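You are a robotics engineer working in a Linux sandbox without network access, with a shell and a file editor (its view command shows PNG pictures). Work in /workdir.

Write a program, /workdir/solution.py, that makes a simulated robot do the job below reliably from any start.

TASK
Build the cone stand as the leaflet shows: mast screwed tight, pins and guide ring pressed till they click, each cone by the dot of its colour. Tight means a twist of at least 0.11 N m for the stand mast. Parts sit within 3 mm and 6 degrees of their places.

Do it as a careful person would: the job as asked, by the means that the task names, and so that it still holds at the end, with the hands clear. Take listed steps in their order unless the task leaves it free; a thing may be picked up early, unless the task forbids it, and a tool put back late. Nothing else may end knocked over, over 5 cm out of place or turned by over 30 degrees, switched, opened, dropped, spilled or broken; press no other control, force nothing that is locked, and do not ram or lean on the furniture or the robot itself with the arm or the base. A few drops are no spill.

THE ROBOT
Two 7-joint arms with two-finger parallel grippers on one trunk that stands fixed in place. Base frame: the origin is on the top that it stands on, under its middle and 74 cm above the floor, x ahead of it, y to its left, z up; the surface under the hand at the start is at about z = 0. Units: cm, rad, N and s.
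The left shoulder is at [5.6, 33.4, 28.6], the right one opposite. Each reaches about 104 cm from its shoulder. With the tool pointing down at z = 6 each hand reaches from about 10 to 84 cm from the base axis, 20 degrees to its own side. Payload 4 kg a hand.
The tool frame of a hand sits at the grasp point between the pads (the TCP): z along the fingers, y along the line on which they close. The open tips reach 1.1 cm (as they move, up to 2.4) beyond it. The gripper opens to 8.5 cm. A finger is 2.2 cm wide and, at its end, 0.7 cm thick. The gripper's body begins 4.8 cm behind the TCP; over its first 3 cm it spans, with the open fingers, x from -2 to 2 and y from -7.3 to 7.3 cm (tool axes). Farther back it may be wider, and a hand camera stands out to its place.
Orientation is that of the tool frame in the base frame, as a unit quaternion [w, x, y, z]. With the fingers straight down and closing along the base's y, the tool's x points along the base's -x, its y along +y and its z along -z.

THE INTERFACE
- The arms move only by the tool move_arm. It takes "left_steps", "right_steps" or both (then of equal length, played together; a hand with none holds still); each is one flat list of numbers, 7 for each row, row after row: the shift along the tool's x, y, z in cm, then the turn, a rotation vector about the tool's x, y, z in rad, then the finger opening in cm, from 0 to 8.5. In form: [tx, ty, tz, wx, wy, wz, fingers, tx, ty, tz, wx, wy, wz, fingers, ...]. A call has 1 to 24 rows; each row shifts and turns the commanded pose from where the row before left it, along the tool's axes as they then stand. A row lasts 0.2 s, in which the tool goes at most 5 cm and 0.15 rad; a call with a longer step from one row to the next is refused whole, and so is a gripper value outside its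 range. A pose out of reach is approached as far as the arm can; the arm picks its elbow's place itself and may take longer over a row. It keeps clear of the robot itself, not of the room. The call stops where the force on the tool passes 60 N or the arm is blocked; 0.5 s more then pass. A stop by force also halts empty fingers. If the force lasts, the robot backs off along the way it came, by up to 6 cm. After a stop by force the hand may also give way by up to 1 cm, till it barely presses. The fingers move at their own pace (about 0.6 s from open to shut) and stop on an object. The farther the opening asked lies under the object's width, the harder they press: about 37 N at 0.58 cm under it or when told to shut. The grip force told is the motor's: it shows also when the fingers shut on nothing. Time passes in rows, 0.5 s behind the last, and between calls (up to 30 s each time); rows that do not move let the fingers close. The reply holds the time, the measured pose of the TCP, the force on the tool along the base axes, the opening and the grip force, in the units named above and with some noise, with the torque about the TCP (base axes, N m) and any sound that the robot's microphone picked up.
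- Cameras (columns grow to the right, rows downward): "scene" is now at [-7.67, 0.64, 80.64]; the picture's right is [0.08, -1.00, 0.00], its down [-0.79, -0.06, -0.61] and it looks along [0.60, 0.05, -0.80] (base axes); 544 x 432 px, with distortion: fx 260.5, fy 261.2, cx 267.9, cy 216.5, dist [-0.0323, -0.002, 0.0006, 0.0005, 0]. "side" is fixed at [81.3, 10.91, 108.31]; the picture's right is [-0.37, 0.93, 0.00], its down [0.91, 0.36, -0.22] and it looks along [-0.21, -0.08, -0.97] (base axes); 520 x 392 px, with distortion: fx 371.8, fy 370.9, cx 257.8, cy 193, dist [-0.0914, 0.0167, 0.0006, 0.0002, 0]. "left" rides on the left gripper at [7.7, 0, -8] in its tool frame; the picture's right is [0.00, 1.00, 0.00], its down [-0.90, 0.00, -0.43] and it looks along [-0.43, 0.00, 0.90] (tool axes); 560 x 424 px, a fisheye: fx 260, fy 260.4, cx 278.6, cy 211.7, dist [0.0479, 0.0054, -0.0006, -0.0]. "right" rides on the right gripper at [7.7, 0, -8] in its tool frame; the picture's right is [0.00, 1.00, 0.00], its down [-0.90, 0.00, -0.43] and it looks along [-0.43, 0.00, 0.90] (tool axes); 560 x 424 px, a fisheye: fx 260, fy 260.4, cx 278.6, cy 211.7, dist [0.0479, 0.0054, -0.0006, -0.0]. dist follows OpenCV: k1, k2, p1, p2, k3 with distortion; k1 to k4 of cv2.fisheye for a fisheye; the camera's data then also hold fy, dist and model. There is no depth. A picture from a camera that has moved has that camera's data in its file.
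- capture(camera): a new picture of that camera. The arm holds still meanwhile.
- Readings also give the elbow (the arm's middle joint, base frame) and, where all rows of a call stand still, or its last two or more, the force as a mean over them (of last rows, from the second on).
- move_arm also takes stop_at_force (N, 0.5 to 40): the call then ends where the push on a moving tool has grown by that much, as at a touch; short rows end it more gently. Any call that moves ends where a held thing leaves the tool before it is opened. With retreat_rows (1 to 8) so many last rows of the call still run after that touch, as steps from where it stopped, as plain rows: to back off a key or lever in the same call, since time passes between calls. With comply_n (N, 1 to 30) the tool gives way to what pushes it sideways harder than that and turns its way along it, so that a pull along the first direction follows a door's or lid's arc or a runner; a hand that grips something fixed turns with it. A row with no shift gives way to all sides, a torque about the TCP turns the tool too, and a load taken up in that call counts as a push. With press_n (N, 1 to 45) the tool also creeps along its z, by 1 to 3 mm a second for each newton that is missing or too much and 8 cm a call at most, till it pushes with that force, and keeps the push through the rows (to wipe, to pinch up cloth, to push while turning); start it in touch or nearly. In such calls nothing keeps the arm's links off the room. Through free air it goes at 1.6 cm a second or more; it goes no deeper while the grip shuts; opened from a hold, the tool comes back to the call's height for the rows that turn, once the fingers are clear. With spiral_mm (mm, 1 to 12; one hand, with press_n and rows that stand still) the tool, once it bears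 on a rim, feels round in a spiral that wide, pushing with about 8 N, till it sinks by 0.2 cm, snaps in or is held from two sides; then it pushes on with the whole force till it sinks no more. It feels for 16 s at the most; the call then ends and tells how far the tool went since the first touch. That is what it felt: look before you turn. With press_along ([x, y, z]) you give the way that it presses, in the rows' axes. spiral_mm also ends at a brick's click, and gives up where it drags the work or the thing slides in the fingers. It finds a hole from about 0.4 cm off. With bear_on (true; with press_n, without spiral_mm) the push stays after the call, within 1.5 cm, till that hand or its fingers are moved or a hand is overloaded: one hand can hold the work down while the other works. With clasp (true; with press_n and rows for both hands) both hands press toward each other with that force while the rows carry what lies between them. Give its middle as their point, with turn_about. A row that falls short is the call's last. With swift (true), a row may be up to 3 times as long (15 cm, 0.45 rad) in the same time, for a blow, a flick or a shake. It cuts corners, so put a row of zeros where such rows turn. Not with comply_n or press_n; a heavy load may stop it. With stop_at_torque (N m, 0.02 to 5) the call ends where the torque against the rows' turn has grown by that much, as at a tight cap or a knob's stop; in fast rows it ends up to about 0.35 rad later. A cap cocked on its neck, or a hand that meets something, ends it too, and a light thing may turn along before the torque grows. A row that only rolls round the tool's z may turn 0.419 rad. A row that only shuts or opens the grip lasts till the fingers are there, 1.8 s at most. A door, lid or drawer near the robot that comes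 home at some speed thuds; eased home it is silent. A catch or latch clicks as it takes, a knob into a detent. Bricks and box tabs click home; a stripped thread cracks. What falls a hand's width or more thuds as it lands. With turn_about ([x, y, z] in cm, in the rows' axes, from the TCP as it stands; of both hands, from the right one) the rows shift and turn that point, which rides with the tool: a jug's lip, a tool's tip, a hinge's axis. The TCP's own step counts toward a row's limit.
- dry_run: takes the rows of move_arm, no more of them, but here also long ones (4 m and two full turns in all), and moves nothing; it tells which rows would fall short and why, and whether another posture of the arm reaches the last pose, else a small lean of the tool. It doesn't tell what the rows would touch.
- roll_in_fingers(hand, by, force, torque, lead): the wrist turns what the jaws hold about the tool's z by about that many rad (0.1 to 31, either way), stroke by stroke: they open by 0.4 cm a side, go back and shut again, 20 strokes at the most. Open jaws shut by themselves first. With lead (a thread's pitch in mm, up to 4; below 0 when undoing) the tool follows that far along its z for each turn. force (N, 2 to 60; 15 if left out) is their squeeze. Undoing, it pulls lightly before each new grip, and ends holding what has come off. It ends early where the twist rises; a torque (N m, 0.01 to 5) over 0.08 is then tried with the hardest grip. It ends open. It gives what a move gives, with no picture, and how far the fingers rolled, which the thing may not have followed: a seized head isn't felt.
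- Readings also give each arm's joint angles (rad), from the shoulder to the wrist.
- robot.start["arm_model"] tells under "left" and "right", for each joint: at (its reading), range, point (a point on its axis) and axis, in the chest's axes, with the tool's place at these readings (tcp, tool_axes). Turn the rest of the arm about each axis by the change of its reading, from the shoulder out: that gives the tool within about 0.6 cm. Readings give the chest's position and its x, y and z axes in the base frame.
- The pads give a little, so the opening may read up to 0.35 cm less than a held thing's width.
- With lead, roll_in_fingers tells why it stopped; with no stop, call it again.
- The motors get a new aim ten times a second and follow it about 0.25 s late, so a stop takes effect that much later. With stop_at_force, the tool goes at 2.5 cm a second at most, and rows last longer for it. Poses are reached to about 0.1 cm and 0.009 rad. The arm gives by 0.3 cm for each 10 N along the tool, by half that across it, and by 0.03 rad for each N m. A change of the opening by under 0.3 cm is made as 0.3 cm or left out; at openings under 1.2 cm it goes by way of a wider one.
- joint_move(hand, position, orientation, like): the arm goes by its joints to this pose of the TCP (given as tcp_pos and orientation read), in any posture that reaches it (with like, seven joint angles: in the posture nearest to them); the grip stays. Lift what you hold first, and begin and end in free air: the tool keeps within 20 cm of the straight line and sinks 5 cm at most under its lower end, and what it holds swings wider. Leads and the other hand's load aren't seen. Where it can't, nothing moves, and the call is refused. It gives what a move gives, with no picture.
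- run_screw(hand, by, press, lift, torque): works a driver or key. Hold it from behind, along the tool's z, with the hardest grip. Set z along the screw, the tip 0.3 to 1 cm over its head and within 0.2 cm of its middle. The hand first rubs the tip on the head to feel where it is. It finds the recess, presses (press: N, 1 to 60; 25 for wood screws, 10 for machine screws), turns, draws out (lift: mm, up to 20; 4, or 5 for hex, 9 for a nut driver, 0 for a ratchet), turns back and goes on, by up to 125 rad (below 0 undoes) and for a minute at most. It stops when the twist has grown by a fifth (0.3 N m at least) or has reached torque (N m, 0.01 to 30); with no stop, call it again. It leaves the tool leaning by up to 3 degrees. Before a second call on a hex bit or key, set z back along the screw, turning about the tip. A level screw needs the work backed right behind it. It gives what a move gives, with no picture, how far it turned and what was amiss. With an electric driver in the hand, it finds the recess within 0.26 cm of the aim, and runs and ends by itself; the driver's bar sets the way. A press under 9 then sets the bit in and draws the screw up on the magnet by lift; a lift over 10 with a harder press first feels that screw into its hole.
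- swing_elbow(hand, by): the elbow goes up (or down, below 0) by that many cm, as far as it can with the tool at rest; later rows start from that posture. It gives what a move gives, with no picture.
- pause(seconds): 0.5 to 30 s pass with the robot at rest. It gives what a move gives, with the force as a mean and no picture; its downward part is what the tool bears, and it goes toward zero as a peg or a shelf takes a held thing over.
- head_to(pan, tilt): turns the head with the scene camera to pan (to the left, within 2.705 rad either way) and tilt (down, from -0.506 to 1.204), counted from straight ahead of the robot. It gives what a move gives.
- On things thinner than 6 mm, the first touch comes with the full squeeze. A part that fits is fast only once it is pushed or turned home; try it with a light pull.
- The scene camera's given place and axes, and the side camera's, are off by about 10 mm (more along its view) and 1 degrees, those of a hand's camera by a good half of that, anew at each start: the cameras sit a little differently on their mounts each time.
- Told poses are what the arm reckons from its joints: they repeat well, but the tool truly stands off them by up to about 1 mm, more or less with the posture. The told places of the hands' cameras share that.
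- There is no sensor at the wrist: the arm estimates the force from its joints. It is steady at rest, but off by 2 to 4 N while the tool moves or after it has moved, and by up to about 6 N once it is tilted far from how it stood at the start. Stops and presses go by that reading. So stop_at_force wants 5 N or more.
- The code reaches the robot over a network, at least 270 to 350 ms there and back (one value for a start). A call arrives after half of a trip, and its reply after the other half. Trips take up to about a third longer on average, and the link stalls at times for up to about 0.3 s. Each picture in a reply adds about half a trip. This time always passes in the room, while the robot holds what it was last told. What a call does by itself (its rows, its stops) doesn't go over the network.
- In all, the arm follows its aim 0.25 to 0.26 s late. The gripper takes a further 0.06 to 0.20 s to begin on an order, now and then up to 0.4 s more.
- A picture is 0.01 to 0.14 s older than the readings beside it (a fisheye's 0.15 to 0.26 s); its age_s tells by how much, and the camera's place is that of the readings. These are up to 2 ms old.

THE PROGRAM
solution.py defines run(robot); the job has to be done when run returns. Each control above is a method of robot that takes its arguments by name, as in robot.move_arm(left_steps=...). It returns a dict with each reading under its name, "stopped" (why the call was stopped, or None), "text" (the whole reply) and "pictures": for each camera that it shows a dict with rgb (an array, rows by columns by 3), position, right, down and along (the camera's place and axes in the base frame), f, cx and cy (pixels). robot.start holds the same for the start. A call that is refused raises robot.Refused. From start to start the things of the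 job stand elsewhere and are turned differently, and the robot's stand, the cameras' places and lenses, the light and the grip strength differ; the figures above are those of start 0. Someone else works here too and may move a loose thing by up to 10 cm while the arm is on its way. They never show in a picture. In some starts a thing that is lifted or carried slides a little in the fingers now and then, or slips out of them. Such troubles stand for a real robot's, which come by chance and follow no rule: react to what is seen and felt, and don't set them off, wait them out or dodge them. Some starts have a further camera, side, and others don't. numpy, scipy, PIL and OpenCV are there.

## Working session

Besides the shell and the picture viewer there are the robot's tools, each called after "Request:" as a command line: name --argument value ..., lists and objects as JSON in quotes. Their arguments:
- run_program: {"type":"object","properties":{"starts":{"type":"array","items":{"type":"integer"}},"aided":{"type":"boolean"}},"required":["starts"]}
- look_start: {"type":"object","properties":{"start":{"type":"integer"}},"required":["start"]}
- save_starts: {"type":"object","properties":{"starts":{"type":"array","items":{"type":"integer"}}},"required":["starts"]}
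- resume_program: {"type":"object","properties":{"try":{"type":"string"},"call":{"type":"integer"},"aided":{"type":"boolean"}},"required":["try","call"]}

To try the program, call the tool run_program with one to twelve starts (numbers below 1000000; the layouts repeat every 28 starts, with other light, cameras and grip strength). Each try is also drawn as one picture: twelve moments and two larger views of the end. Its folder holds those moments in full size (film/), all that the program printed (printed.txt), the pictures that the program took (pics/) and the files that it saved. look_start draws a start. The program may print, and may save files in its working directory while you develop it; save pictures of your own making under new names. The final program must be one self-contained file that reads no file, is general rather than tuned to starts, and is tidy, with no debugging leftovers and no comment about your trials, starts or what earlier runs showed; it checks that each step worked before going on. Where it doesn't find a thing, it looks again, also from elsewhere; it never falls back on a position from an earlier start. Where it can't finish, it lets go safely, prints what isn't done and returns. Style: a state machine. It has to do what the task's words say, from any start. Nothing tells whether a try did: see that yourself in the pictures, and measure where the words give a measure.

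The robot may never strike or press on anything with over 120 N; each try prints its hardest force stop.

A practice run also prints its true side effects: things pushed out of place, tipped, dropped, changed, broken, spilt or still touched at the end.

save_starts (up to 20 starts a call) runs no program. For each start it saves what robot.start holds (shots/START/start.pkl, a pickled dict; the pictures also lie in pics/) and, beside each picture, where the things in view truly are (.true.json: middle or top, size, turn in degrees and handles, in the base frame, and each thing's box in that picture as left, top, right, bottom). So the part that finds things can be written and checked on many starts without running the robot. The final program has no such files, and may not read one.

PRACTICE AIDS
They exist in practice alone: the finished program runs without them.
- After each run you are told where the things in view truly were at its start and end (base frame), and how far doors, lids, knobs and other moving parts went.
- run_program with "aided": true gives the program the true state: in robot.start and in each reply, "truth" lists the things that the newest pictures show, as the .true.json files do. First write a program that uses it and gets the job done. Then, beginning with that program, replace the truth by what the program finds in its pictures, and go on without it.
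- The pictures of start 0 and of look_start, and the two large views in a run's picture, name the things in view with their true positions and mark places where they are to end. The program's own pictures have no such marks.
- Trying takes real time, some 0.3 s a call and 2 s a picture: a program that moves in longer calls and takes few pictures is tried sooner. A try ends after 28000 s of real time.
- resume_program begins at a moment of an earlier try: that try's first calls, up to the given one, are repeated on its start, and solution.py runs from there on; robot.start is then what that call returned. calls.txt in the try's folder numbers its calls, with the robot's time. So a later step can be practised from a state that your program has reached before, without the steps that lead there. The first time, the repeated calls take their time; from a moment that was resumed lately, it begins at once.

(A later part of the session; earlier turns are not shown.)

```bash
cd /workdir; grep -v "fit_resting" runs/017_start45/dev.txt | awk '/choose pin/{n++} n>=2' | cut -c1-200 | head -120
```

```text
   469s [180] cpu  0.6 choose pin at [70.65, 31.41, 5.23] left cost 1.9 lean 0 -> [49.59, -9.01, 0.6]
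   487s [186] cpu  2.3 approach [70.63, 31.31, 5.22]
   500s [192] cpu  0.0 grasp op 0.8 in hand [-0.02, 0.01, 4.39] axis [0.001, -0.002, -1.0] base [49.75, -1.94, 0.0] 43.7
   507s [194] cpu  1.1 carry 
      fit_held pin x1 share 0.24 SLID moved [-0.07, 0.07, -1.05] [-0.4, -0.4, 0.0] ERR [-0.01, 0.13, -1.06] tilt 1/0 was ERR [0.09, 0.03, -0.0] 
      fit_held pin x2 share 0.74  moved [-0.0, -0.0, 0.07] [0.0, 0.0, -0.0] ERR [0.09, 0.03, 0.06] tilt 0/0 was ERR [0.09, 0.03, -0.0] 
   522s [199] cpu  3.8 examine op 0.8 in hand [-0.02, 0.01, 4.32] axis [0.002, -0.003, -1.0] base [49.75, -1.95, 0.0] 43.7
      [200]     at [-0.02, -0.02, 2.53] ax [-0.001, -0.003] F [-0.1, 1.3, -0.3] op 0.8
   524s [200] cpu  0.0 align 
      [201]  {'stop_at_force': 6} touch  at [-0.03, -0.05, 1.49] ax [-0.001, -0.003] F [-0.1, -0.8, -0.6] op 0.8
      [202]  {'press_n': 12}   at [-0.0, -0.03, 1.21] ax [-0.003, -0.008] F [-1.8, 4.1, 12.1] op 0.8
      [203]  {'stop_at_force': 6} touch  at [-0.05, 0.04, 1.06] ax [-0.001, -0.008] F [0.2, 0.2, 0.4] op 0.8
   530s [203] cpu  0.0 insert 
      [204]  {'press_n': 16}   at [-0.06, 0.02, 1.06] ax [-0.001, -0.008] F [-3.1, 4.1, 15.2] op 0.8
      [205]  {'press_n': 24}   at [-0.07, -0.1, 1.04] ax [-0.001, -0.003] F [-4.6, 4.4, 23.4] op 0.8
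      [206]  {'press_n': 31}   at [-0.07, -0.2, 0.88] ax [-0.005, 0.002] F [-7.7, 8.1, 28.2] op 0.8
      [207]  {'press_n': 38}   at [-0.07, -0.29, 0.6] ax [-0.001, 0.003] F [-10.2, 9.3, 38.7] op 0.8
      [208]  {'press_n': 45}   at [-0.06, -0.29, 0.57] ax [-0.004, 0.004] F [-12.1, 11.3, 45.0] op 0.8
      [209]   stopped in row 4 (left hand): the force on the tool passed its limit at 64 N (the readings are from after the stop); the commanded pose is now the mea snap at [-0.03, -0.21, 0.31] ax [-0
   544s [209] cpu  0.0 click 
!! click: the left arm was stopped: stopped in row 4 (left hand): the force on the tool passed its limit at 64 N (the readings are from after the stop); the commanded pose is now the measured one
   544s [209] cpu  0.0 recover 
      fit_held pin x1 share 0.00  moved [0.0, 0.0, 0.0] [0.0, 0.0, 0.0] ERR [-0.01, 0.0, -0.38] tilt 1/5 was ERR [-0.01, 0.0, -0.38] 
      fit_held pin x2 share 0.30  moved [0.06, -0.07, -0.02] [-0.2, -0.2, -0.0] ERR [0.04, -0.05, -0.4] tilt 1/5 was ERR [-0.01, 0.0, -0.38] 
   547s [213] cpu  1.0 examine op 0.8 in hand [0.07, 0.01, 4.33] axis [-0.002, -0.003, -1.0] base [49.67, -1.88, 0.0] 43.2
      [214]     at [-0.04, -0.52, 2.45] ax [0.002, 0.015] F [0.1, 0.9, -5.1] op 0.8
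      [215]     at [0.05, -0.0, 2.48] ax [-0.011, -0.001] F [1.2, -1.7, -6.0] op 0.8
   552s [215] cpu  0.0 align 
      [216]  {'stop_at_force': 6} touch  at [0.17, 0.0, 1.2] ax [-0.02, -0.005] F [-0.2, 2.4, -4.2] op 0.8
   554s [216] cpu  0.0 insert 
      [217]  {'press_n': 16}   at [0.03, 0.01, 0.39] ax [-0.017, -0.008] F [-1.4, 5.5, 10.2] op 0.8
      [218]  {'press_n': 24}   at [0.03, 0.01, 0.39] ax [-0.016, -0.01] F [-3.5, 8.0, 18.3] op 0.8
      [219]  {'press_n': 31}   at [0.02, 0.01, 0.32] ax [-0.018, -0.011] F [-5.4, 10.5, 25.0] op 0.8
      [220]  {'press_n': 38}   at [0.03, 0.01, 0.3] ax [-0.018, -0.009] F [-7.3, 12.8, 31.3] op 0.8
      [221]  {'press_n': 45}   at [0.03, 0.0, 0.3] ax [-0.018, -0.009] F [-9.7, 15.4, 39.3] op 0.8
      [222]   stopped in row 4 (left hand): the force on the tool passed its limit at 64 N (the readings are from after the stop); the commanded pose is now the mea  at [-0.03, 0.0, 0.32] ax [-0.023, 
   567s [222] cpu  0.0 click 
!! click: the left arm was stopped: stopped in row 4 (left hand): the force on the tool passed its limit at 64 N (the readings are from after the stop); the commanded pose is now the measured one
   567s [222] cpu  0.0 recover 
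      fit base_in mast x1 share 0.00 moved [0.0, 0.0, 0.0] [0.0, 0.0, 0.0] ERR [-0.53, -0.18, -0.0] tilt 0/0
   567s [223] cpu  0.1 examine op 0.8 in hand [0.07, 0.01, 4.33] axis [-0.002, -0.003, -1.0] base [49.67, -1.88, 0.0] 43.2
!! examine: the base is not where it was
   572s [225] cpu  0.0 recover 
   601s [235] cpu  2.4 relocate base [50.3, -1.66, 0.0] 36.4 leaflet [20.5, 19.0, 0.0] 51
   627s [249] cpu  2.9 survey 14: red  [26.0, -14.1, 5.5] | yell [11.9, -22.6, 5.4] | gree [30.7, -9.1, 5.6] | blue [21.3, -19.8, 5.4] | guid [60.1, 19.3, 1.8] | pin [73.8, 28.6, 5.2] | pin [76.9, 25.
   627s [249] cpu  1.5 choose pin at [49.28, -8.86, 4.54] left cost 5.1 lean 0 -> [49.24, -8.66, 0.6]
   647s [255] cpu  1.5 approach [49.28, -8.86, 4.54]
!! approach: the pin is not where it was
   647s [255] cpu  0.0 recover 
   677s [270] cpu  5.4 survey 14: red  [25.9, -14.1, 5.5] | yell [11.8, -22.6, 5.3] | gree [30.7, -9.1, 5.6] | blue [21.3, -19.7, 5.4] | guid [60.1, 19.3, 1.8] | pin [73.8, 28.6, 5.2] | pin [76.9, 25.
   677s [270] cpu  0.6 choose pin at [73.77, 28.58, 5.19] left cost 3.0 lean 7 -> [51.35, 5.33, 0.6]
   694s [275] cpu  0.1 approach [73.78, 28.55, 5.19]
   706s [280] cpu  0.0 grasp op 0.76 in hand [0.51, 0.01, 4.33] axis [-0.125, -0.001, -0.992] base [50.3, -1.66, 0.0] 36.4
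   710s [282] cpu  0.1 carry 
      fit_held pin x1 share 0.68  moved [0.0, -0.0, 0.02] [-0.0, 0.0, 0.0] ERR [0.07, -0.02, 0.02] tilt 0/0 was ERR [0.07, -0.02, -0.0] 
      fit_held pin x2 share 0.80  moved [-0.02, -0.02, -0.0] [-0.1, -0.0, 0.0] ERR [0.05, -0.04, -0.0] tilt 0/0 was ERR [0.07, -0.02, -0.0] 
   716s [286] cpu  0.8 examine op 0.76 in hand [0.48, 0.01, 4.33] axis [-0.124, -0.003, -0.992] base [50.25, -1.71, 0.0] 36.4
      [287]     at [-0.05, 0.02, 2.52] ax [-0.0, 0.004] F [1.6, 0.4, 0.7] op 0.76
   719s [287] cpu  0.0 align 
      [288]  {'stop_at_force': 6} touch  at [0.01, -0.01, 1.22] ax [-0.0, 0.004] F [0.2, -1.2, -4.0] op 0.76
   721s [288] cpu  0.0 insert 
      [289]  {'press_n': 16}   at [0.07, -0.07, 0.95] ax [-0.002, 0.004] F [-4.7, 2.7, 16.3] op 0.76
      [290]  {'press_n': 24}  snap at [0.09, -0.08, 0.58] ax [-0.002, 0.004] F [-5.6, 6.7, 24.7] op 0.76
   726s [290] cpu  0.0 click 
   730s [292] cpu  0.0 release 
      fit check_seat pin x1 share 0.94 moved [0.01, 0.01, -0.0] [0.1, 0.0, 0.0] ERR [0.02, -0.03, -0.0] tilt 0/0
   730s [293] cpu  0.1 verify base [50.31, -1.71, 0.0] 36.1
   730s [293] cpu  0.7 choose pin at [76.88, 25.75, 5.16] left cost 3.4 lean 21 -> [49.21, -8.7, 0.6]
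   741s [298] cpu  0.2 approach [76.87, 25.67, 5.16]
   754s [304] cpu  0.0 grasp op 0.76 in hand [-1.42, 0.01, 4.09] axis [0.369, -0.004, -0.929] base [50.31, -1.71, 0.0] 36.1
   765s [307] cpu  0.9 carry 
      fit_held pin x1 share 0.56 SLID moved [-0.16, -0.12, -0.4] [0.7, -1.0, 0.0] ERR [-0.22, -0.16, -0.49] tilt 1/0 was ERR [0.02, 0.02, -0.09] 
      fit_held pin x2 share 0.74 SLID moved [-0.04, -0.03, 0.1] [0.7, -1.0, -0.0] ERR [-0.01, -0.08, 0.01] tilt 1/0 was ERR [0.12, 0.02, -0.09] 
   770s [311] cpu  1.6 examine op 0.76 in hand [-1.43, 0.02, 3.97] axis [0.348, -0.004, -0.937] base [50.24, -1.83, 0.0] 35.7
      [312]     at [0.02, -0.03, 2.57] ax [-0.007, -0.005] F [4.1, 4.3, 3.1] op 0.76
   774s [312] cpu  0.0 align 
      [313]  {'stop_at_force': 6} touch  at [0.05, -0.07, 2.38] ax [-0.007, -0.001] F [0.7, -0.1, 1.9] op 0.76
      [314]  {'press_n': 12}   at [0.1, -0.11, 2.35] ax [-0.007, -0.0] F [-0.6, 2.2, 12.0] op 0.76
      [315]  {'stop_at_force': 6} touch  at [0.15, -0.11, 2.3] ax [-0.007, -0.001] F [2.8, 0.0, 1.6] op 0.76
   779s [315] cpu  0.0 insert 
!! insert: the pin does not go in
   779s [315] cpu  0.0 recover 
      fit_held pin x1 share 0.71 SLID moved [-0.18, -0.13, -0.88] [-1.0, 1.4, 0.0] ERR [-0.09, -0.09, -0.86] tilt 1/1 was ERR [-0.02, -0.04, 0.02] 
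      fit_held pin x2 share 0.70  moved [0.01, 0.01, -0.01] [0.0, -0.0, -0.0] ERR [-0.01, -0.14, 0.01] tilt 0/1 was ERR [-0.02, -0.14, 0.02] 
   782s [319] cpu  1.0 examine op 0.76 in hand [-1.42, 0.02, 3.98] axis [0.348, -0.004, -0.938] base [49.9, -2.26, 0.0] 33.8
      [320]     at [0.73, 0.05, 2.33] ax [-0.009, -0.003] F [2.4, 0.4, -3.0] op 0.76
      [321]     at [-0.02, -0.11, 2.53] ax [0.003, 0.0] F [3.5, -0.2, -3.0] op 0.76
      [322]     at [0.09, -0.07, 2.67] ax [0.003, 0.0] F [3.0, -0.9, -0.5] op 0.76
      [323]     at [0.05, 0.01, 2.58] ax [0.003, 0.002] F [3.0, -0.7, 2.1] op 0.76
   789s [323] cpu  0.0 align 
      [324]  {'stop_at_force': 6} touch  at [0.03, 0.04, 2.14] ax [0.003, 0.001] F [-0.2, 0.1, 0.0] op 0.76
      [325]  {'press_n': 12}   at [-0.0, -0.2, 1.85] ax [0.001, 0.009] F [2.3, 2.0, 11.3] op 0.76
      [326]  {'stop_at_force': 6} touch  at [-0.03, -0.1, 1.87] ax [-0.0, 0.012] F [1.7, -1.2, 1.3] op 0.76
      [327]  {'press_n': 10, 'spiral_mm': 3}   at [0.06, -0.35, 1.84] ax [-0.003, -0.006] F [-0.6, 6.9, 8.0] op 0.76
      [328]  {'stop_at_force': 6} touch  at [0.02, -0.37, 1.84] ax [-0.001, -0.002] F [0.8, 1.5, 3.2] op 0.76
   814s [328] cpu  0.0 insert 
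!! insert: the pin does not go in
   814s [328] cpu  0.0 recover 
      fit base_in mast x1 share 0.40 moved [0.14, 0.11, 0.0] [0.0, -0.0, 0.0] ERR [1.24, 1.14, 0.0] tilt 0/0
   814s [329] cpu  0.1 examine op 0.76 in hand [-1.42, 0.02, 3.98] axis [0.348, -0.004, -0.938] base [49.9, -2.26, 0.0] 33.8
!! examine: the base is not where it was
   818s [330] cpu  0.0 recover 
   843s [340] cpu  1.0 relocate base [48.82, -3.16, 0.0] 29.0 leaflet [20.5, 19.0, 0.0] 51
   859s [345] cpu  0.9 carry 
!! carry: the left hand fell short of [ 47. -10.   8.]
   867s [347] cpu  0.6 put_back 
!! give_up: the left hand fell short of [77. 26.  9.]
      [348]  {'stop_at_force': 8} touch  
!! Not done: pin, pin, holder, holder, holder, holder, green cone, blue cone, red cone, yellow cone, guide ring
   878s [352] cpu  0.7 give_up 
```

```bash
cd /workdir; ls; wc -l src/*.py; cat build.sh; ls runs | tail -30
```

```text
build.sh
c1.pkl
c2.pkl
cache
cal14.pkl
corr0_left.npy
corr0_right.npy
crop.py
dev.py
dev_tail.py
ed.py
explib.sh
lib0.py
m_scene.png
mock.py
mont.py
mounts0.pkl
o1.txt
o2.txt
offs.py
pics
prof.out
prof.py
runs
shots
sol.py
solution.py
src
src_v1
start0
t.py
t1.py
t10.py
t11.py
t12.py
t13.py
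t14.py
t15.py
t16.py
t17.py
t18.py
t19.py
t2.py
t20.py
t21.py
t22.py
t23.py
t3.py
t4.py
t5.py
t6.py
t7.py
t8.py
t9.py
truthlist.py
tu.py
v.png
v2.png
v3.png
vis0.py
  282 src/a_geometry.py
  375 src/b_vision.py
  191 src/c_search.py
  243 src/d_planning.py
  165 src/e_hand.py
  292 src/f_bench.py
  478 src/g_job.py
 2026 total
cd /workdir; cat src/[a-z]_*.py > sol.py; cat sol.py dev_tail.py > dev.py
014_start28
014_start31
014_start36
014_start37
014_start40
014_start44
014_start45
014_start46
014_start49
014_start5
014_start51
015_start28
015_start29
015_start30
015_start31
015_start36
015_start45
016_start29
017_start28
017_start45
017_start60
017_start61
017_start62
017_start63
017_start65
017_start66
017_start67
017_start68
017_start69
017_start70
```

```bash
cd /workdir; cat src/g_job.py
```

```text
# ---------------------------------------------------------------------------- the job

MAST_TORQUE = 0.22
THREAD_PITCH_MM = 1.25
SETBACKS_PER_PART = 7
LAST_PUSH = (0.5, 0.9, 1.2, 1.4, 1.5, 1.5, 1.5, 0.8, 0)       # cm that the arm gives, for about 50 N
CALIBRATION_VIEWS = ((0, 30, 0), (-1.9, 27, 12), (-0.9, 23, -8), (0, 29, 14), (0.9, 23, 8), (1.9, 27, -12))


class Job:
    """The state machine. Each state does one step, checks it and returns the next state."""

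    def __init__(self, robot):
        self.link = Link(robot)
        self.hands = [Hand(self.link, name) for name in ("left", "right")]
        self.bench = Bench(self.hands)
        self.slots = self.slot = self.plan = self.hand = self.overview = None
        self.focus = None                   # where a part went missing
        self.base_lost = False
        self.views = []
        self.setbacks = collections.Counter()
        self.misses = 0                     # failed attempts with the part in its present grasp

    def run(self):
        state = self.overlook
        while state:
            try:
                state = state()
            except Setback as setback:
                print(f"{state.__name__}: {setback}")
                self.setbacks[self.slot] += 1
                state = self.recover if self.setbacks[self.slot] <= SETBACKS_PER_PART else self.give_up

    def open_slots(self):
        filled = [part.slot for part in self.bench.parts]
        return [slot for slot in self.slots if slot not in filled]

    # ---- finding things

    def overlook(self):
        """Moves the arms out of the head camera's way and finds the base and the leaflet."""
        for hand in self.hands:
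            hand.shift(max(32 - hand.pose.p[2], 0) * Z)
        for hand in self.hands:
            self.bench.park(hand)
        for pan, tilt in ((0, 1.05), (0.45, 0.9), (-0.45, 0.9)):
            self.link.call("head_to", pan=pan, tilt=tilt)
            view = View(self.link.picture("scene"))
            base, score = find_base(view, 50 * X, 45)
            leaflet, match = find_leaflet(view, base)
            if score > 0.4 and match > 0.4:
                self.overview, self.bench.base, self.bench.leaflet = view, base, leaflet
                self.bench.unseen = 10.5
                return self.calibrate
        raise Setback("the base and the leaflet are not to be seen")

    def calibrate(self):
        """Finds each hand camera's place on its tool, and the base's pose, from views of the base."""
        bench, self.views = self.bench, []
        rough = bench.base
        for hand in self.hands:
            views, sightings = [], []
            for twist, distance, aside in CALIBRATION_VIEWS:
                view = bench.look_at(bench.base.p, distance, hand, twist, aside * hand.side)
                found = view and sight_base(view, refind_base(view, bench.base))
                if found:
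                    bench.base = found[0]
                    views.append(view)
                    sightings.append(found[1])
            if len(views) < 4:
                raise Setback(f"the {hand.name} camera does not make out the base")
            mount, base, errors = fit_mount(views, sightings, bench.base)
            if max(errors) > 1.2:
                raise Setback("the views of the base do not agree")
            hand.mount, bench.base = mount, base
            for view in views:
                view.remount(mount)
            self.views += views
        eye = self.overview.camera.p
        self.overview.camera = self.overview.camera.turned(swing(rough.p - eye, bench.base.p - eye), eye)
        bench.leaflet = find_leaflet(self.overview, bench.base)[0]
        self.slots = leaflet_slots(dot_colours(self.views, bench.base))
        return self.survey

    def survey(self):
        """Looks at the focus, then over the whole table and again from elsewhere, until no part is missing."""
        bench, rounds = self.bench, []
        if self.focus is not None:
            rounds.append([(self.focus + 7 * heading(2.5 * twist), twist) for twist in (-1.6, -0.5, 0.5, 1.6)])
        for xs, ys in (((24, 48, 72), (-46, -23, 0, 23, 46)), ((16, 38, 60, 78), (-35, -12, 12, 35))):
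            aims = filter(bench.beside_leaflet, (vec(x, y, 0) for x in xs for y in ys))
            rounds.append([(aim, None) for aim in sorted(aims, key=bearing)])
        views, self.views, self.focus = self.views, [], None
        for aims in rounds:
            views += filter(None, [bench.look_at(aim, 34, twist=twist) for aim, twist in aims])
            bench.update(views)
            if bench.complete():
                break
        bench.unseen = -9.0
        return self.choose

    def relocate(self):
        """Finds the base again after it has been moved."""
        bench = self.bench
        bench.unseen = 25.0
        for hand in self.hands:
            top = max(28 - (hand.body()[:len(hand.tool_balls()), 2]).min(), 0)
            hand.shift(top * Z)
        for hand in self.hands:
            bench.park(hand)
        free = next(hand for hand in self.hands if not hand.load)
        for twist, aside in ((0, 0), (-1.5, 10), (1.5, -10), (-0.7, -14), (0.7, 14)):
            view = bench.look_at(bench.base.p, 42, free, twist, aside)
            if view and bench.spot_base(view):
                self.base_lost, bench.unseen = False, -9.0
                return self.carry if bench.other(free).load else self.survey
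        raise Setback("the base is not to be seen")

    # ---- fetching a part

    def choose(self):
        """Picks the next slot in the leaflet's order, and a part and a grasp for it."""
        bench, slots = self.bench, self.open_slots()
        if not slots:
            return self.inspect
        slots = [slot for slot in slots if slot.step == slots[0].step]
        slots.sort(key=lambda slot: -norm(slot.pose(bench.base).p))
        options = [(slot, [part]) for slot in slots for part in bench.loose() if slot.holds(part, bench.base)]
        options += [(slot, [part for part in bench.loose() if part.kind is slot.kind]) for slot in slots]
        for slot, parts in options:
            lying_mast = slot.kind is MAST and parts and not parts[0].upright
            self.plan = passing_plan(bench, slot, parts[0]) if lying_mast else direct_plan(bench, slot, parts)
            if self.plan:
                self.slot, self.hand, self.misses = slot, self.plan.hand, 0
                return self.approach
        raise Setback(f"no {slots[0].kind.name} is found within reach")

    def approach(self):
        """Goes above the part and makes sure that it and its neighbours are where they were seen."""
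        bench, hand, plan = self.bench, self.hand, self.plan
        bench.park(bench.other(hand))
        if hand.wound_up:
            bench.park(hand)
        hand.asked = plan.part.kind.opening
        bench.travel(hand, plan.pick.shifted(approach_rise(plan.part, plan.grasp)))
        view, others = hand.look(), bench.others(plan.part)
        self.focus = plan.part.centre * [1, 1, 0]
        part, share = fit_resting([view], plan.part, others, 0.3)
        if share < 0.4 or presence([view], part, others)[1] < 0.5:
            bench.parts = others
            raise Setback(f"the {part.kind.name} is not where it was")
        for other in bench.loose():
            seen, fill = presence([view], other, bench.others(other))
            if norm(other.centre - part.centre) < 18 and seen > 0.9 and fill < 0.25:
                bench.parts.remove(other)
                raise Setback(f"a {other.kind.name} nearby is not where it was")
        plan.pick = part.pose @ plan.part.pose.inverse() @ plan.pick
        plan.part.pose = part.pose
        return self.grasp

    def grasp(self):
        bench, hand, plan = self.bench, self.hand, self.plan
        kind, rise = plan.part.kind, approach_rise(plan.part, plan.grasp)
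        hand.glide(plan.pick.shifted(rise))
        if hand.shift(plan.pick.p + 0.15 * Z - hand.pose.p, 0.5, stop_at_force=9):
            raise Setback(f"the fingers met something on their way to the {kind.name}")
        hand.centre(0 * Z, plan.pick.p)
        height = MAST_MIDDLE if plan.passing else kind.grip_height
        if not hand.closes_on(kind.width(height)):
            raise Setback(f"the fingers closed to {hand.opening} cm, not on the {kind.name}")
        bench.parts.remove(plan.part)
        held = hand.pose.inverse() @ plan.part.pose
        hand.load = Part(kind, held.shifted(-held.at(height)[1] * Y))
        if self.slot.holds(plan.part, bench.base):
            return self.steady if kind is MAST else self.insert
        hand.shift(min(rise[2], 5) * Z, 1.2)
        return self.hand_over if plan.passing else self.carry

    def fit_load(self, hand, views):
        """Refits the part in a hand. Gives it, the share of matching outline and whether it has slid."""
        tool = next(view.tool for view in views if view.hand is hand)
        part, share, slid = fit_held(views, Part(hand.load.kind, tool @ hand.load.pose), tool, self.bench.parts)
        return Part(part.kind, tool.inverse() @ part.pose), share, slid

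    def hand_over(self):
        """Passes the mast from the hand that has it by its middle to the one that will screw it in."""
        bench, giver, taker = self.bench, self.hand, self.bench.other(self.hand)
        give, take = self.plan.passing
        bench.travel(giver, give)
        taker.asked = MAST.opening
        bench.travel(taker, take.shifted(-5.5 * take.axis))
        views = [giver.look(), taker.look()]
        giver.load, share, _ = self.fit_load(giver, views)
        if share < 0.3:
            raise Setback("the mast is not in the fingers as it was taken")
        mast = giver.carried.pose
        take = take.turned(swing(-take.axis, mast.axis), take.p)
        take = Pose(mast.at(grasp_pose(MAST, MAST.grip_height, 0.0).p[2]), take.R)
        taker.glide(take.shifted(-5.5 * take.axis))
        if taker.shift(take.p - taker.pose.p, 0.5, stop_at_force=9):
            raise Setback("the fingers met the mast's head")
        taker.centre(0 * Z, take.p)
        if not taker.closes_on(MAST.grip_width):
            raise Setback("the second hand missed the mast")
        taker.load, giver.load = Part(MAST, taker.pose.inverse() @ giver.carried.pose), None
        self.hand, self.plan.passing = taker, None
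        giver.grip(MAST.opening)
        giver.shift(-6 * giver.pose.axis)
        taker.load = self.fit_load(taker, [giver.look(), taker.look()])[0]
        return self.carry

    # ---- building it in

    def hover(self, slot):
        bench, hand = self.bench, self.hand
        bench.park(bench.other(hand))
        cost, pose = placing(bench, hand, slot, hand.load.pose.inverse())
        if np.isinf(cost):
            raise Setback(f"the {slot.kind.name} can't be brought to its place in this grasp")
        bench.travel(hand, pose.shifted(slot.travel()))

    def carry(self):
        self.hover(self.slot)
        return self.examine

    def examine(self):
        """Measures the base and the part in one picture, and in case of doubt also from the side."""
        bench, hand, kind = self.bench, self.hand, self.slot.kind
        view = hand.look()
        if not bench.track_base(view, [hand.carried], kind is RING):
            self.base_lost = True
            raise Setback("the base is not where it was")
        load, share, slid = self.fit_load(hand, [view])
        if kind in (MAST, PIN) or self.misses or slid or share < 0.5:
            side = bench.look_across(hand.carried.pose.at(0.5), view)
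            base = side and bench.base_in(side, [hand.carried], kind is RING)
            if base:
                side.camera = bench.base @ base.inverse() @ side.camera
                load, share, _ = self.fit_load(hand, [view, side])
        if share < 0.2:
            raise Setback(f"the {kind.name} is not in the fingers as it was taken")
        hand.load = load
        return self.steady if kind is MAST else self.align

    def steady(self):
        """The free hand pins the base down with its fingertips, so that it doesn't turn with the mast."""
        bench, helper = self.bench, self.bench.other(self.hand)
        pose = steadying_pose(bench, helper)
        if pose is None:
            raise Setback("the free hand can't reach the base")
        helper.asked = 0
        bench.travel(helper, pose.shifted(3.5 * Z))
        if not helper.shift(-4.5 * Z, 0.3, stop_at_force=6):
            raise Setback("the free hand does not meet the base")
        helper.press(14, 8, bear_on=True)
        bench.track_base(self.hand.look(), [self.hand.carried])
        return self.align

    def engaged(self):
        """Whether the part in hand is on its way into its slot."""
        return self.slot.holds(self.hand.carried, self.bench.base)

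    def align(self):
        """Brings the part upright and in line with its slot, just over it unless it is in already."""
        hand, slot, base = self.hand, self.slot, self.bench.base
        part, height = hand.carried.pose, self.height() if self.engaged() else slot.entry + 0.7
        if height > part.p[2]:
            hand.shift((height - part.p[2]) * Z, 0.5)
        part = Pose(slot.pose(base, height).p, turn(swing(part.axis, Z)) @ part.R)
        if slot.kind is RING:
            part = part.turned(wrap(base.yaw - part.yaw, np.pi / 2) * Z, part.p)
        hand.glide(part @ hand.load.pose.inverse(), 1.0)
        hand.centre(hand.load.pose.p, part.p)
        return self.insert

    def height(self):
        return self.hand.carried.pose.p[2]

    def lower(self, floor):
        """Lowers the part until it bears on something, or down to this height."""
        for force in (6, 8, 10):
            before = self.height()
            self.hand.shift(min(floor - before, -0.1) * Z, 0.33, stop_at_force=force)
            if self.height() < floor + 1.3 or self.height() > before - 0.7:
                break

    def insert(self):
        hand, slot = self.hand, self.slot
        self.link.clicked = False
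        self.lower(slot.seat - 0.3)
        if self.height() > slot.entry - 0.4:
            hand.press(12)
            self.lower(slot.seat - 0.3)
        if self.height() > slot.entry - 0.4 and self.misses:
            hand.press(10, spiral_mm=3)
            self.lower(slot.seat - 0.3)
        if self.height() > min(slot.entry - 0.3, slot.seat + 1.0):
            raise Setback(f"the {slot.kind.name} does not go in")
        return {MAST: self.start_thread, PIN: self.click, RING: self.click}.get(slot.kind, self.settle)

    def settle(self):
        """Centres a part that has play on its seat."""
        bench, hand, kind = self.bench, self.hand, self.slot.kind
        view, held = hand.look(), hand.carried.pose
        bench.track_base(view, [hand.carried])
        held = held.shifted((self.slot.seat - held.p[2]) * Z)
        part, share = fit_part([view], kind, held, bench.parts, [0.15, 0.15, 0.02, 0.005, 0.005, 1e-3])
        if share > 0.55:
            hand.load.pose = view.tool.inverse() @ part.pose
        middle = hand.load.centre
        hand.centre(middle, vec(*self.slot.pose(bench.base).p[:2], hand.pose.apply(middle)[2]))
        return self.release

    def click(self):
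        """Presses ever harder until the part clicks."""
        for force in (16, 24, 31, 38, 45):
            if not self.link.clicked:
                self.hand.press(force)
        if not self.link.clicked:
            self.hand.follow([self.hand.pose.shifted(-depth * Z) for depth in LAST_PUSH])
        return self.release

    def start_thread(self):
        """Gives the mast its first half turn without letting go of it."""
        bench, hand = self.bench, self.hand
        tool, mast = hand.pose, hand.carried.pose
        turns = np.arange(0.14, min(hand.twist(hand.here[None])[0] + 1.9, 3.4), 0.14)
        hand.follow([tool.turned(-angle * mast.axis, mast.p) for angle in turns],
                    press_n=8, stop_at_torque=MAST_TORQUE)
        bench.parts.append(Part(MAST, self.slot.pose(bench.base, self.slot.seat + 0.4)))
        hand.load, self.focus = None, bench.base.p
        hand.grip(3.2)
        return self.tighten

    def tighten(self):
        """Rolls the mast down, with the hand centred on it anew for each turn, until it is tight twice."""
        bench, hand = self.bench, self.hand
        mast, tight = bench.parts[-1], 0
        for _ in range(12):
            view = hand.look()
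            bench.track_base(view)
            mast.pose = self.slot.pose(bench.base, mast.pose.p[2])
            if presence([view], mast, bench.others(mast))[1] < 0.5:
                raise Setback("the mast does not stand on its stud")
            grasp = mast.pose.at(grasp_pose(MAST, MAST.grip_height, 0.0).p[2])
            hand.glide(Pose(grasp, turn(swing(hand.pose.axis, -Z)) @ hand.pose.R))
            hand.centre(0 * Z, grasp)
            reply = self.link.call("roll_in_fingers", hand=hand.name, by=6.5, lead=THREAD_PITCH_MM,
                                   torque=MAST_TORQUE)
            hand.asked, rolled = hand.opening, reply["fingers rolled"]
            mast.pose.p[2] = max(mast.pose.p[2] - rolled * THREAD_PITCH_MM / (20 * np.pi), self.slot.seat)
            tight = tight + 1 if "torque" in str(reply["stopped"]) else 0
            if tight > 1 and rolled < 1.5:
                bench.parts.remove(mast)
                return self.release
        raise Setback("the mast does not get tight")

    def let_go(self, part):
        """Opens the fingers and lifts them clear of the part."""
        hand = self.hand
        hand.load = None
        self.bench.parts.append(part)
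        hand.grip(part.kind.opening)
        hand.shift((part.pose.at(part.kind.length)[2] + 3.6 - hand.pose.p[2]) * Z, 1.5)

    def release(self):
        part = Part(self.slot.kind, self.slot.pose(self.bench.base))
        part.slot = self.slot
        self.let_go(part)
        if part.kind is MAST:
            self.bench.other(self.hand).shift(4 * Z)
        return self.verify

    def check_seat(self, part, views, aside=0.45, height=0.45):
        """Takes a built-in part for a loose one again unless the views show it in its place."""
        bench, others = self.bench, self.bench.others(part)
        rise, lean = (0.25, 0.02) if len(views) > 1 else (0.02, 0.006)
        spread = [0.15, 0.15, rise, lean, lean, 0.05 if part.kind is RING else 1e-3]
        fitted, share = fit_part(views, part.kind, part.pose, others, spread)
        seen, fill = presence(views, fitted, others)
        miss = fitted.centre - part.centre
        wrong = norm(miss[:2]) > aside or miss[2] > height or fitted.pose.tilt > 0.1
        if seen > 0.5 and (wrong or share < 0.3 or fill < 0.4):
            bench.parts, self.focus = others, part.centre * [1, 1, 0]
            raise Setback(f"the {part.kind.name} is not home")

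    def verify(self):
        """Looks at the part just set down; at one that was not heard to click, also from the side."""
        bench, part, view = self.bench, self.bench.parts[-1], self.hand.look()
        bench.track_base(view)
        self.check_seat(part, [view], 0.22 + 0.05 * self.setbacks[self.slot] if part.kind in CONES.values() else 0.45)
        if part.kind in (PIN, RING) and not self.link.clicked:
            self.check_seat(part, [view, *filter(None, [bench.look_across(part.centre, view)])], height=0.2)
        self.focus = None
        return self.choose

    def inspect(self):
        """Checks the finished stand from several sides."""
        bench = self.bench
        sights = [bench.look_at(bench.base.at(8) + 3 * hand.side * Y, 36, hand, twist, aside)
                  for hand in self.hands for twist, aside in ((-1.2, 14), (1.2, -14))]
        views = list(filter(None, sights))
        for part in bench.built():
            if part.kind not in (PIN, HOLDER):
                self.check_seat(part, views)
        return self.finish

    # ---- ending, and what follows a setback

    def recover(self):
        """Gets the hands free, then goes on from what they hold. A part that is in its slot stays there."""
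        if self.slots is None:
            return self.overlook
        self.misses += 1
        for hand in self.hands:
            if hand.load and not hand.holding:
                hand.load, self.focus = None, hand.pose.p * [1, 1, 0]
            if hand.load and self.engaged() and (self.misses > 2 or self.base_lost):
                self.focus = hand.carried.centre * [1, 1, 0]
                self.let_go(hand.carried)
            elif not hand.load and self.bench.close_by(hand):
                if hand.holding:
                    hand.grip(min(hand.opening + 1.5, 8.5))
                hand.shift(-5 * hand.pose.axis, 0.5, stop_at_force=12)
        if not any(hand.load for hand in self.hands):
            for hand in self.hands:
                hand.asked = 8.5
            return self.relocate if self.base_lost else self.survey
        over_slot = norm((self.hand.carried.pose.p - self.slot.pose(self.bench.base).p)[:2]) < 1.5
        if over_slot and self.misses < 4 and not self.base_lost:
            return self.examine
        self.hand.shift(2.5 * Z, 0.5, stop_at_force=12)
        if self.base_lost:
            return self.relocate
        return self.put_back if self.misses > 3 else self.hand_over if self.plan.passing else self.carry

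    def put_back(self):
        """Sets the part down where it was taken from, to take it anew."""
        bench, kind, place = self.bench, self.hand.load.kind, self.plan.part.pose.p
        self.hover(Slot(None, kind, bench.base.local(place), 3.0, 1.0))
        self.lower(-0.3)
        self.focus = place * [1, 1, 0]
        self.let_go(self.hand.carried)
        return self.survey

    def give_up(self):
        """Puts down what is held, takes the hands away and tells what is left to do."""
        steps = [self.put_back] if self.hand and self.hand.load and not self.plan.passing else []
        for step in steps + [self.withdraw]:
            try:
                step()
            except Setback as setback:
                print(f"give_up: {setback}")
        left = [slot.kind.name for slot in self.open_slots()] if self.slots else ["everything"]
        print("Not done:", ", ".join(left) or "the last check of the stand")
        return None

    def withdraw(self):
        for hand in self.hands:
            if hand.load:
                hand.shift((1 - (hand.carried.balls[:, 2]).min()) * Z, 0.5, stop_at_force=8)
                hand.load = None
            if hand.holding:
                hand.grip(min(hand.opening + 2, 8.5))
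                hand.shift(8 * Z)
        for hand in self.hands:
            self.bench.park(hand)

    def finish(self):
        self.withdraw()
        print("The cone stand is built.")
        return None


def run(robot):
    Job(robot).run()
```

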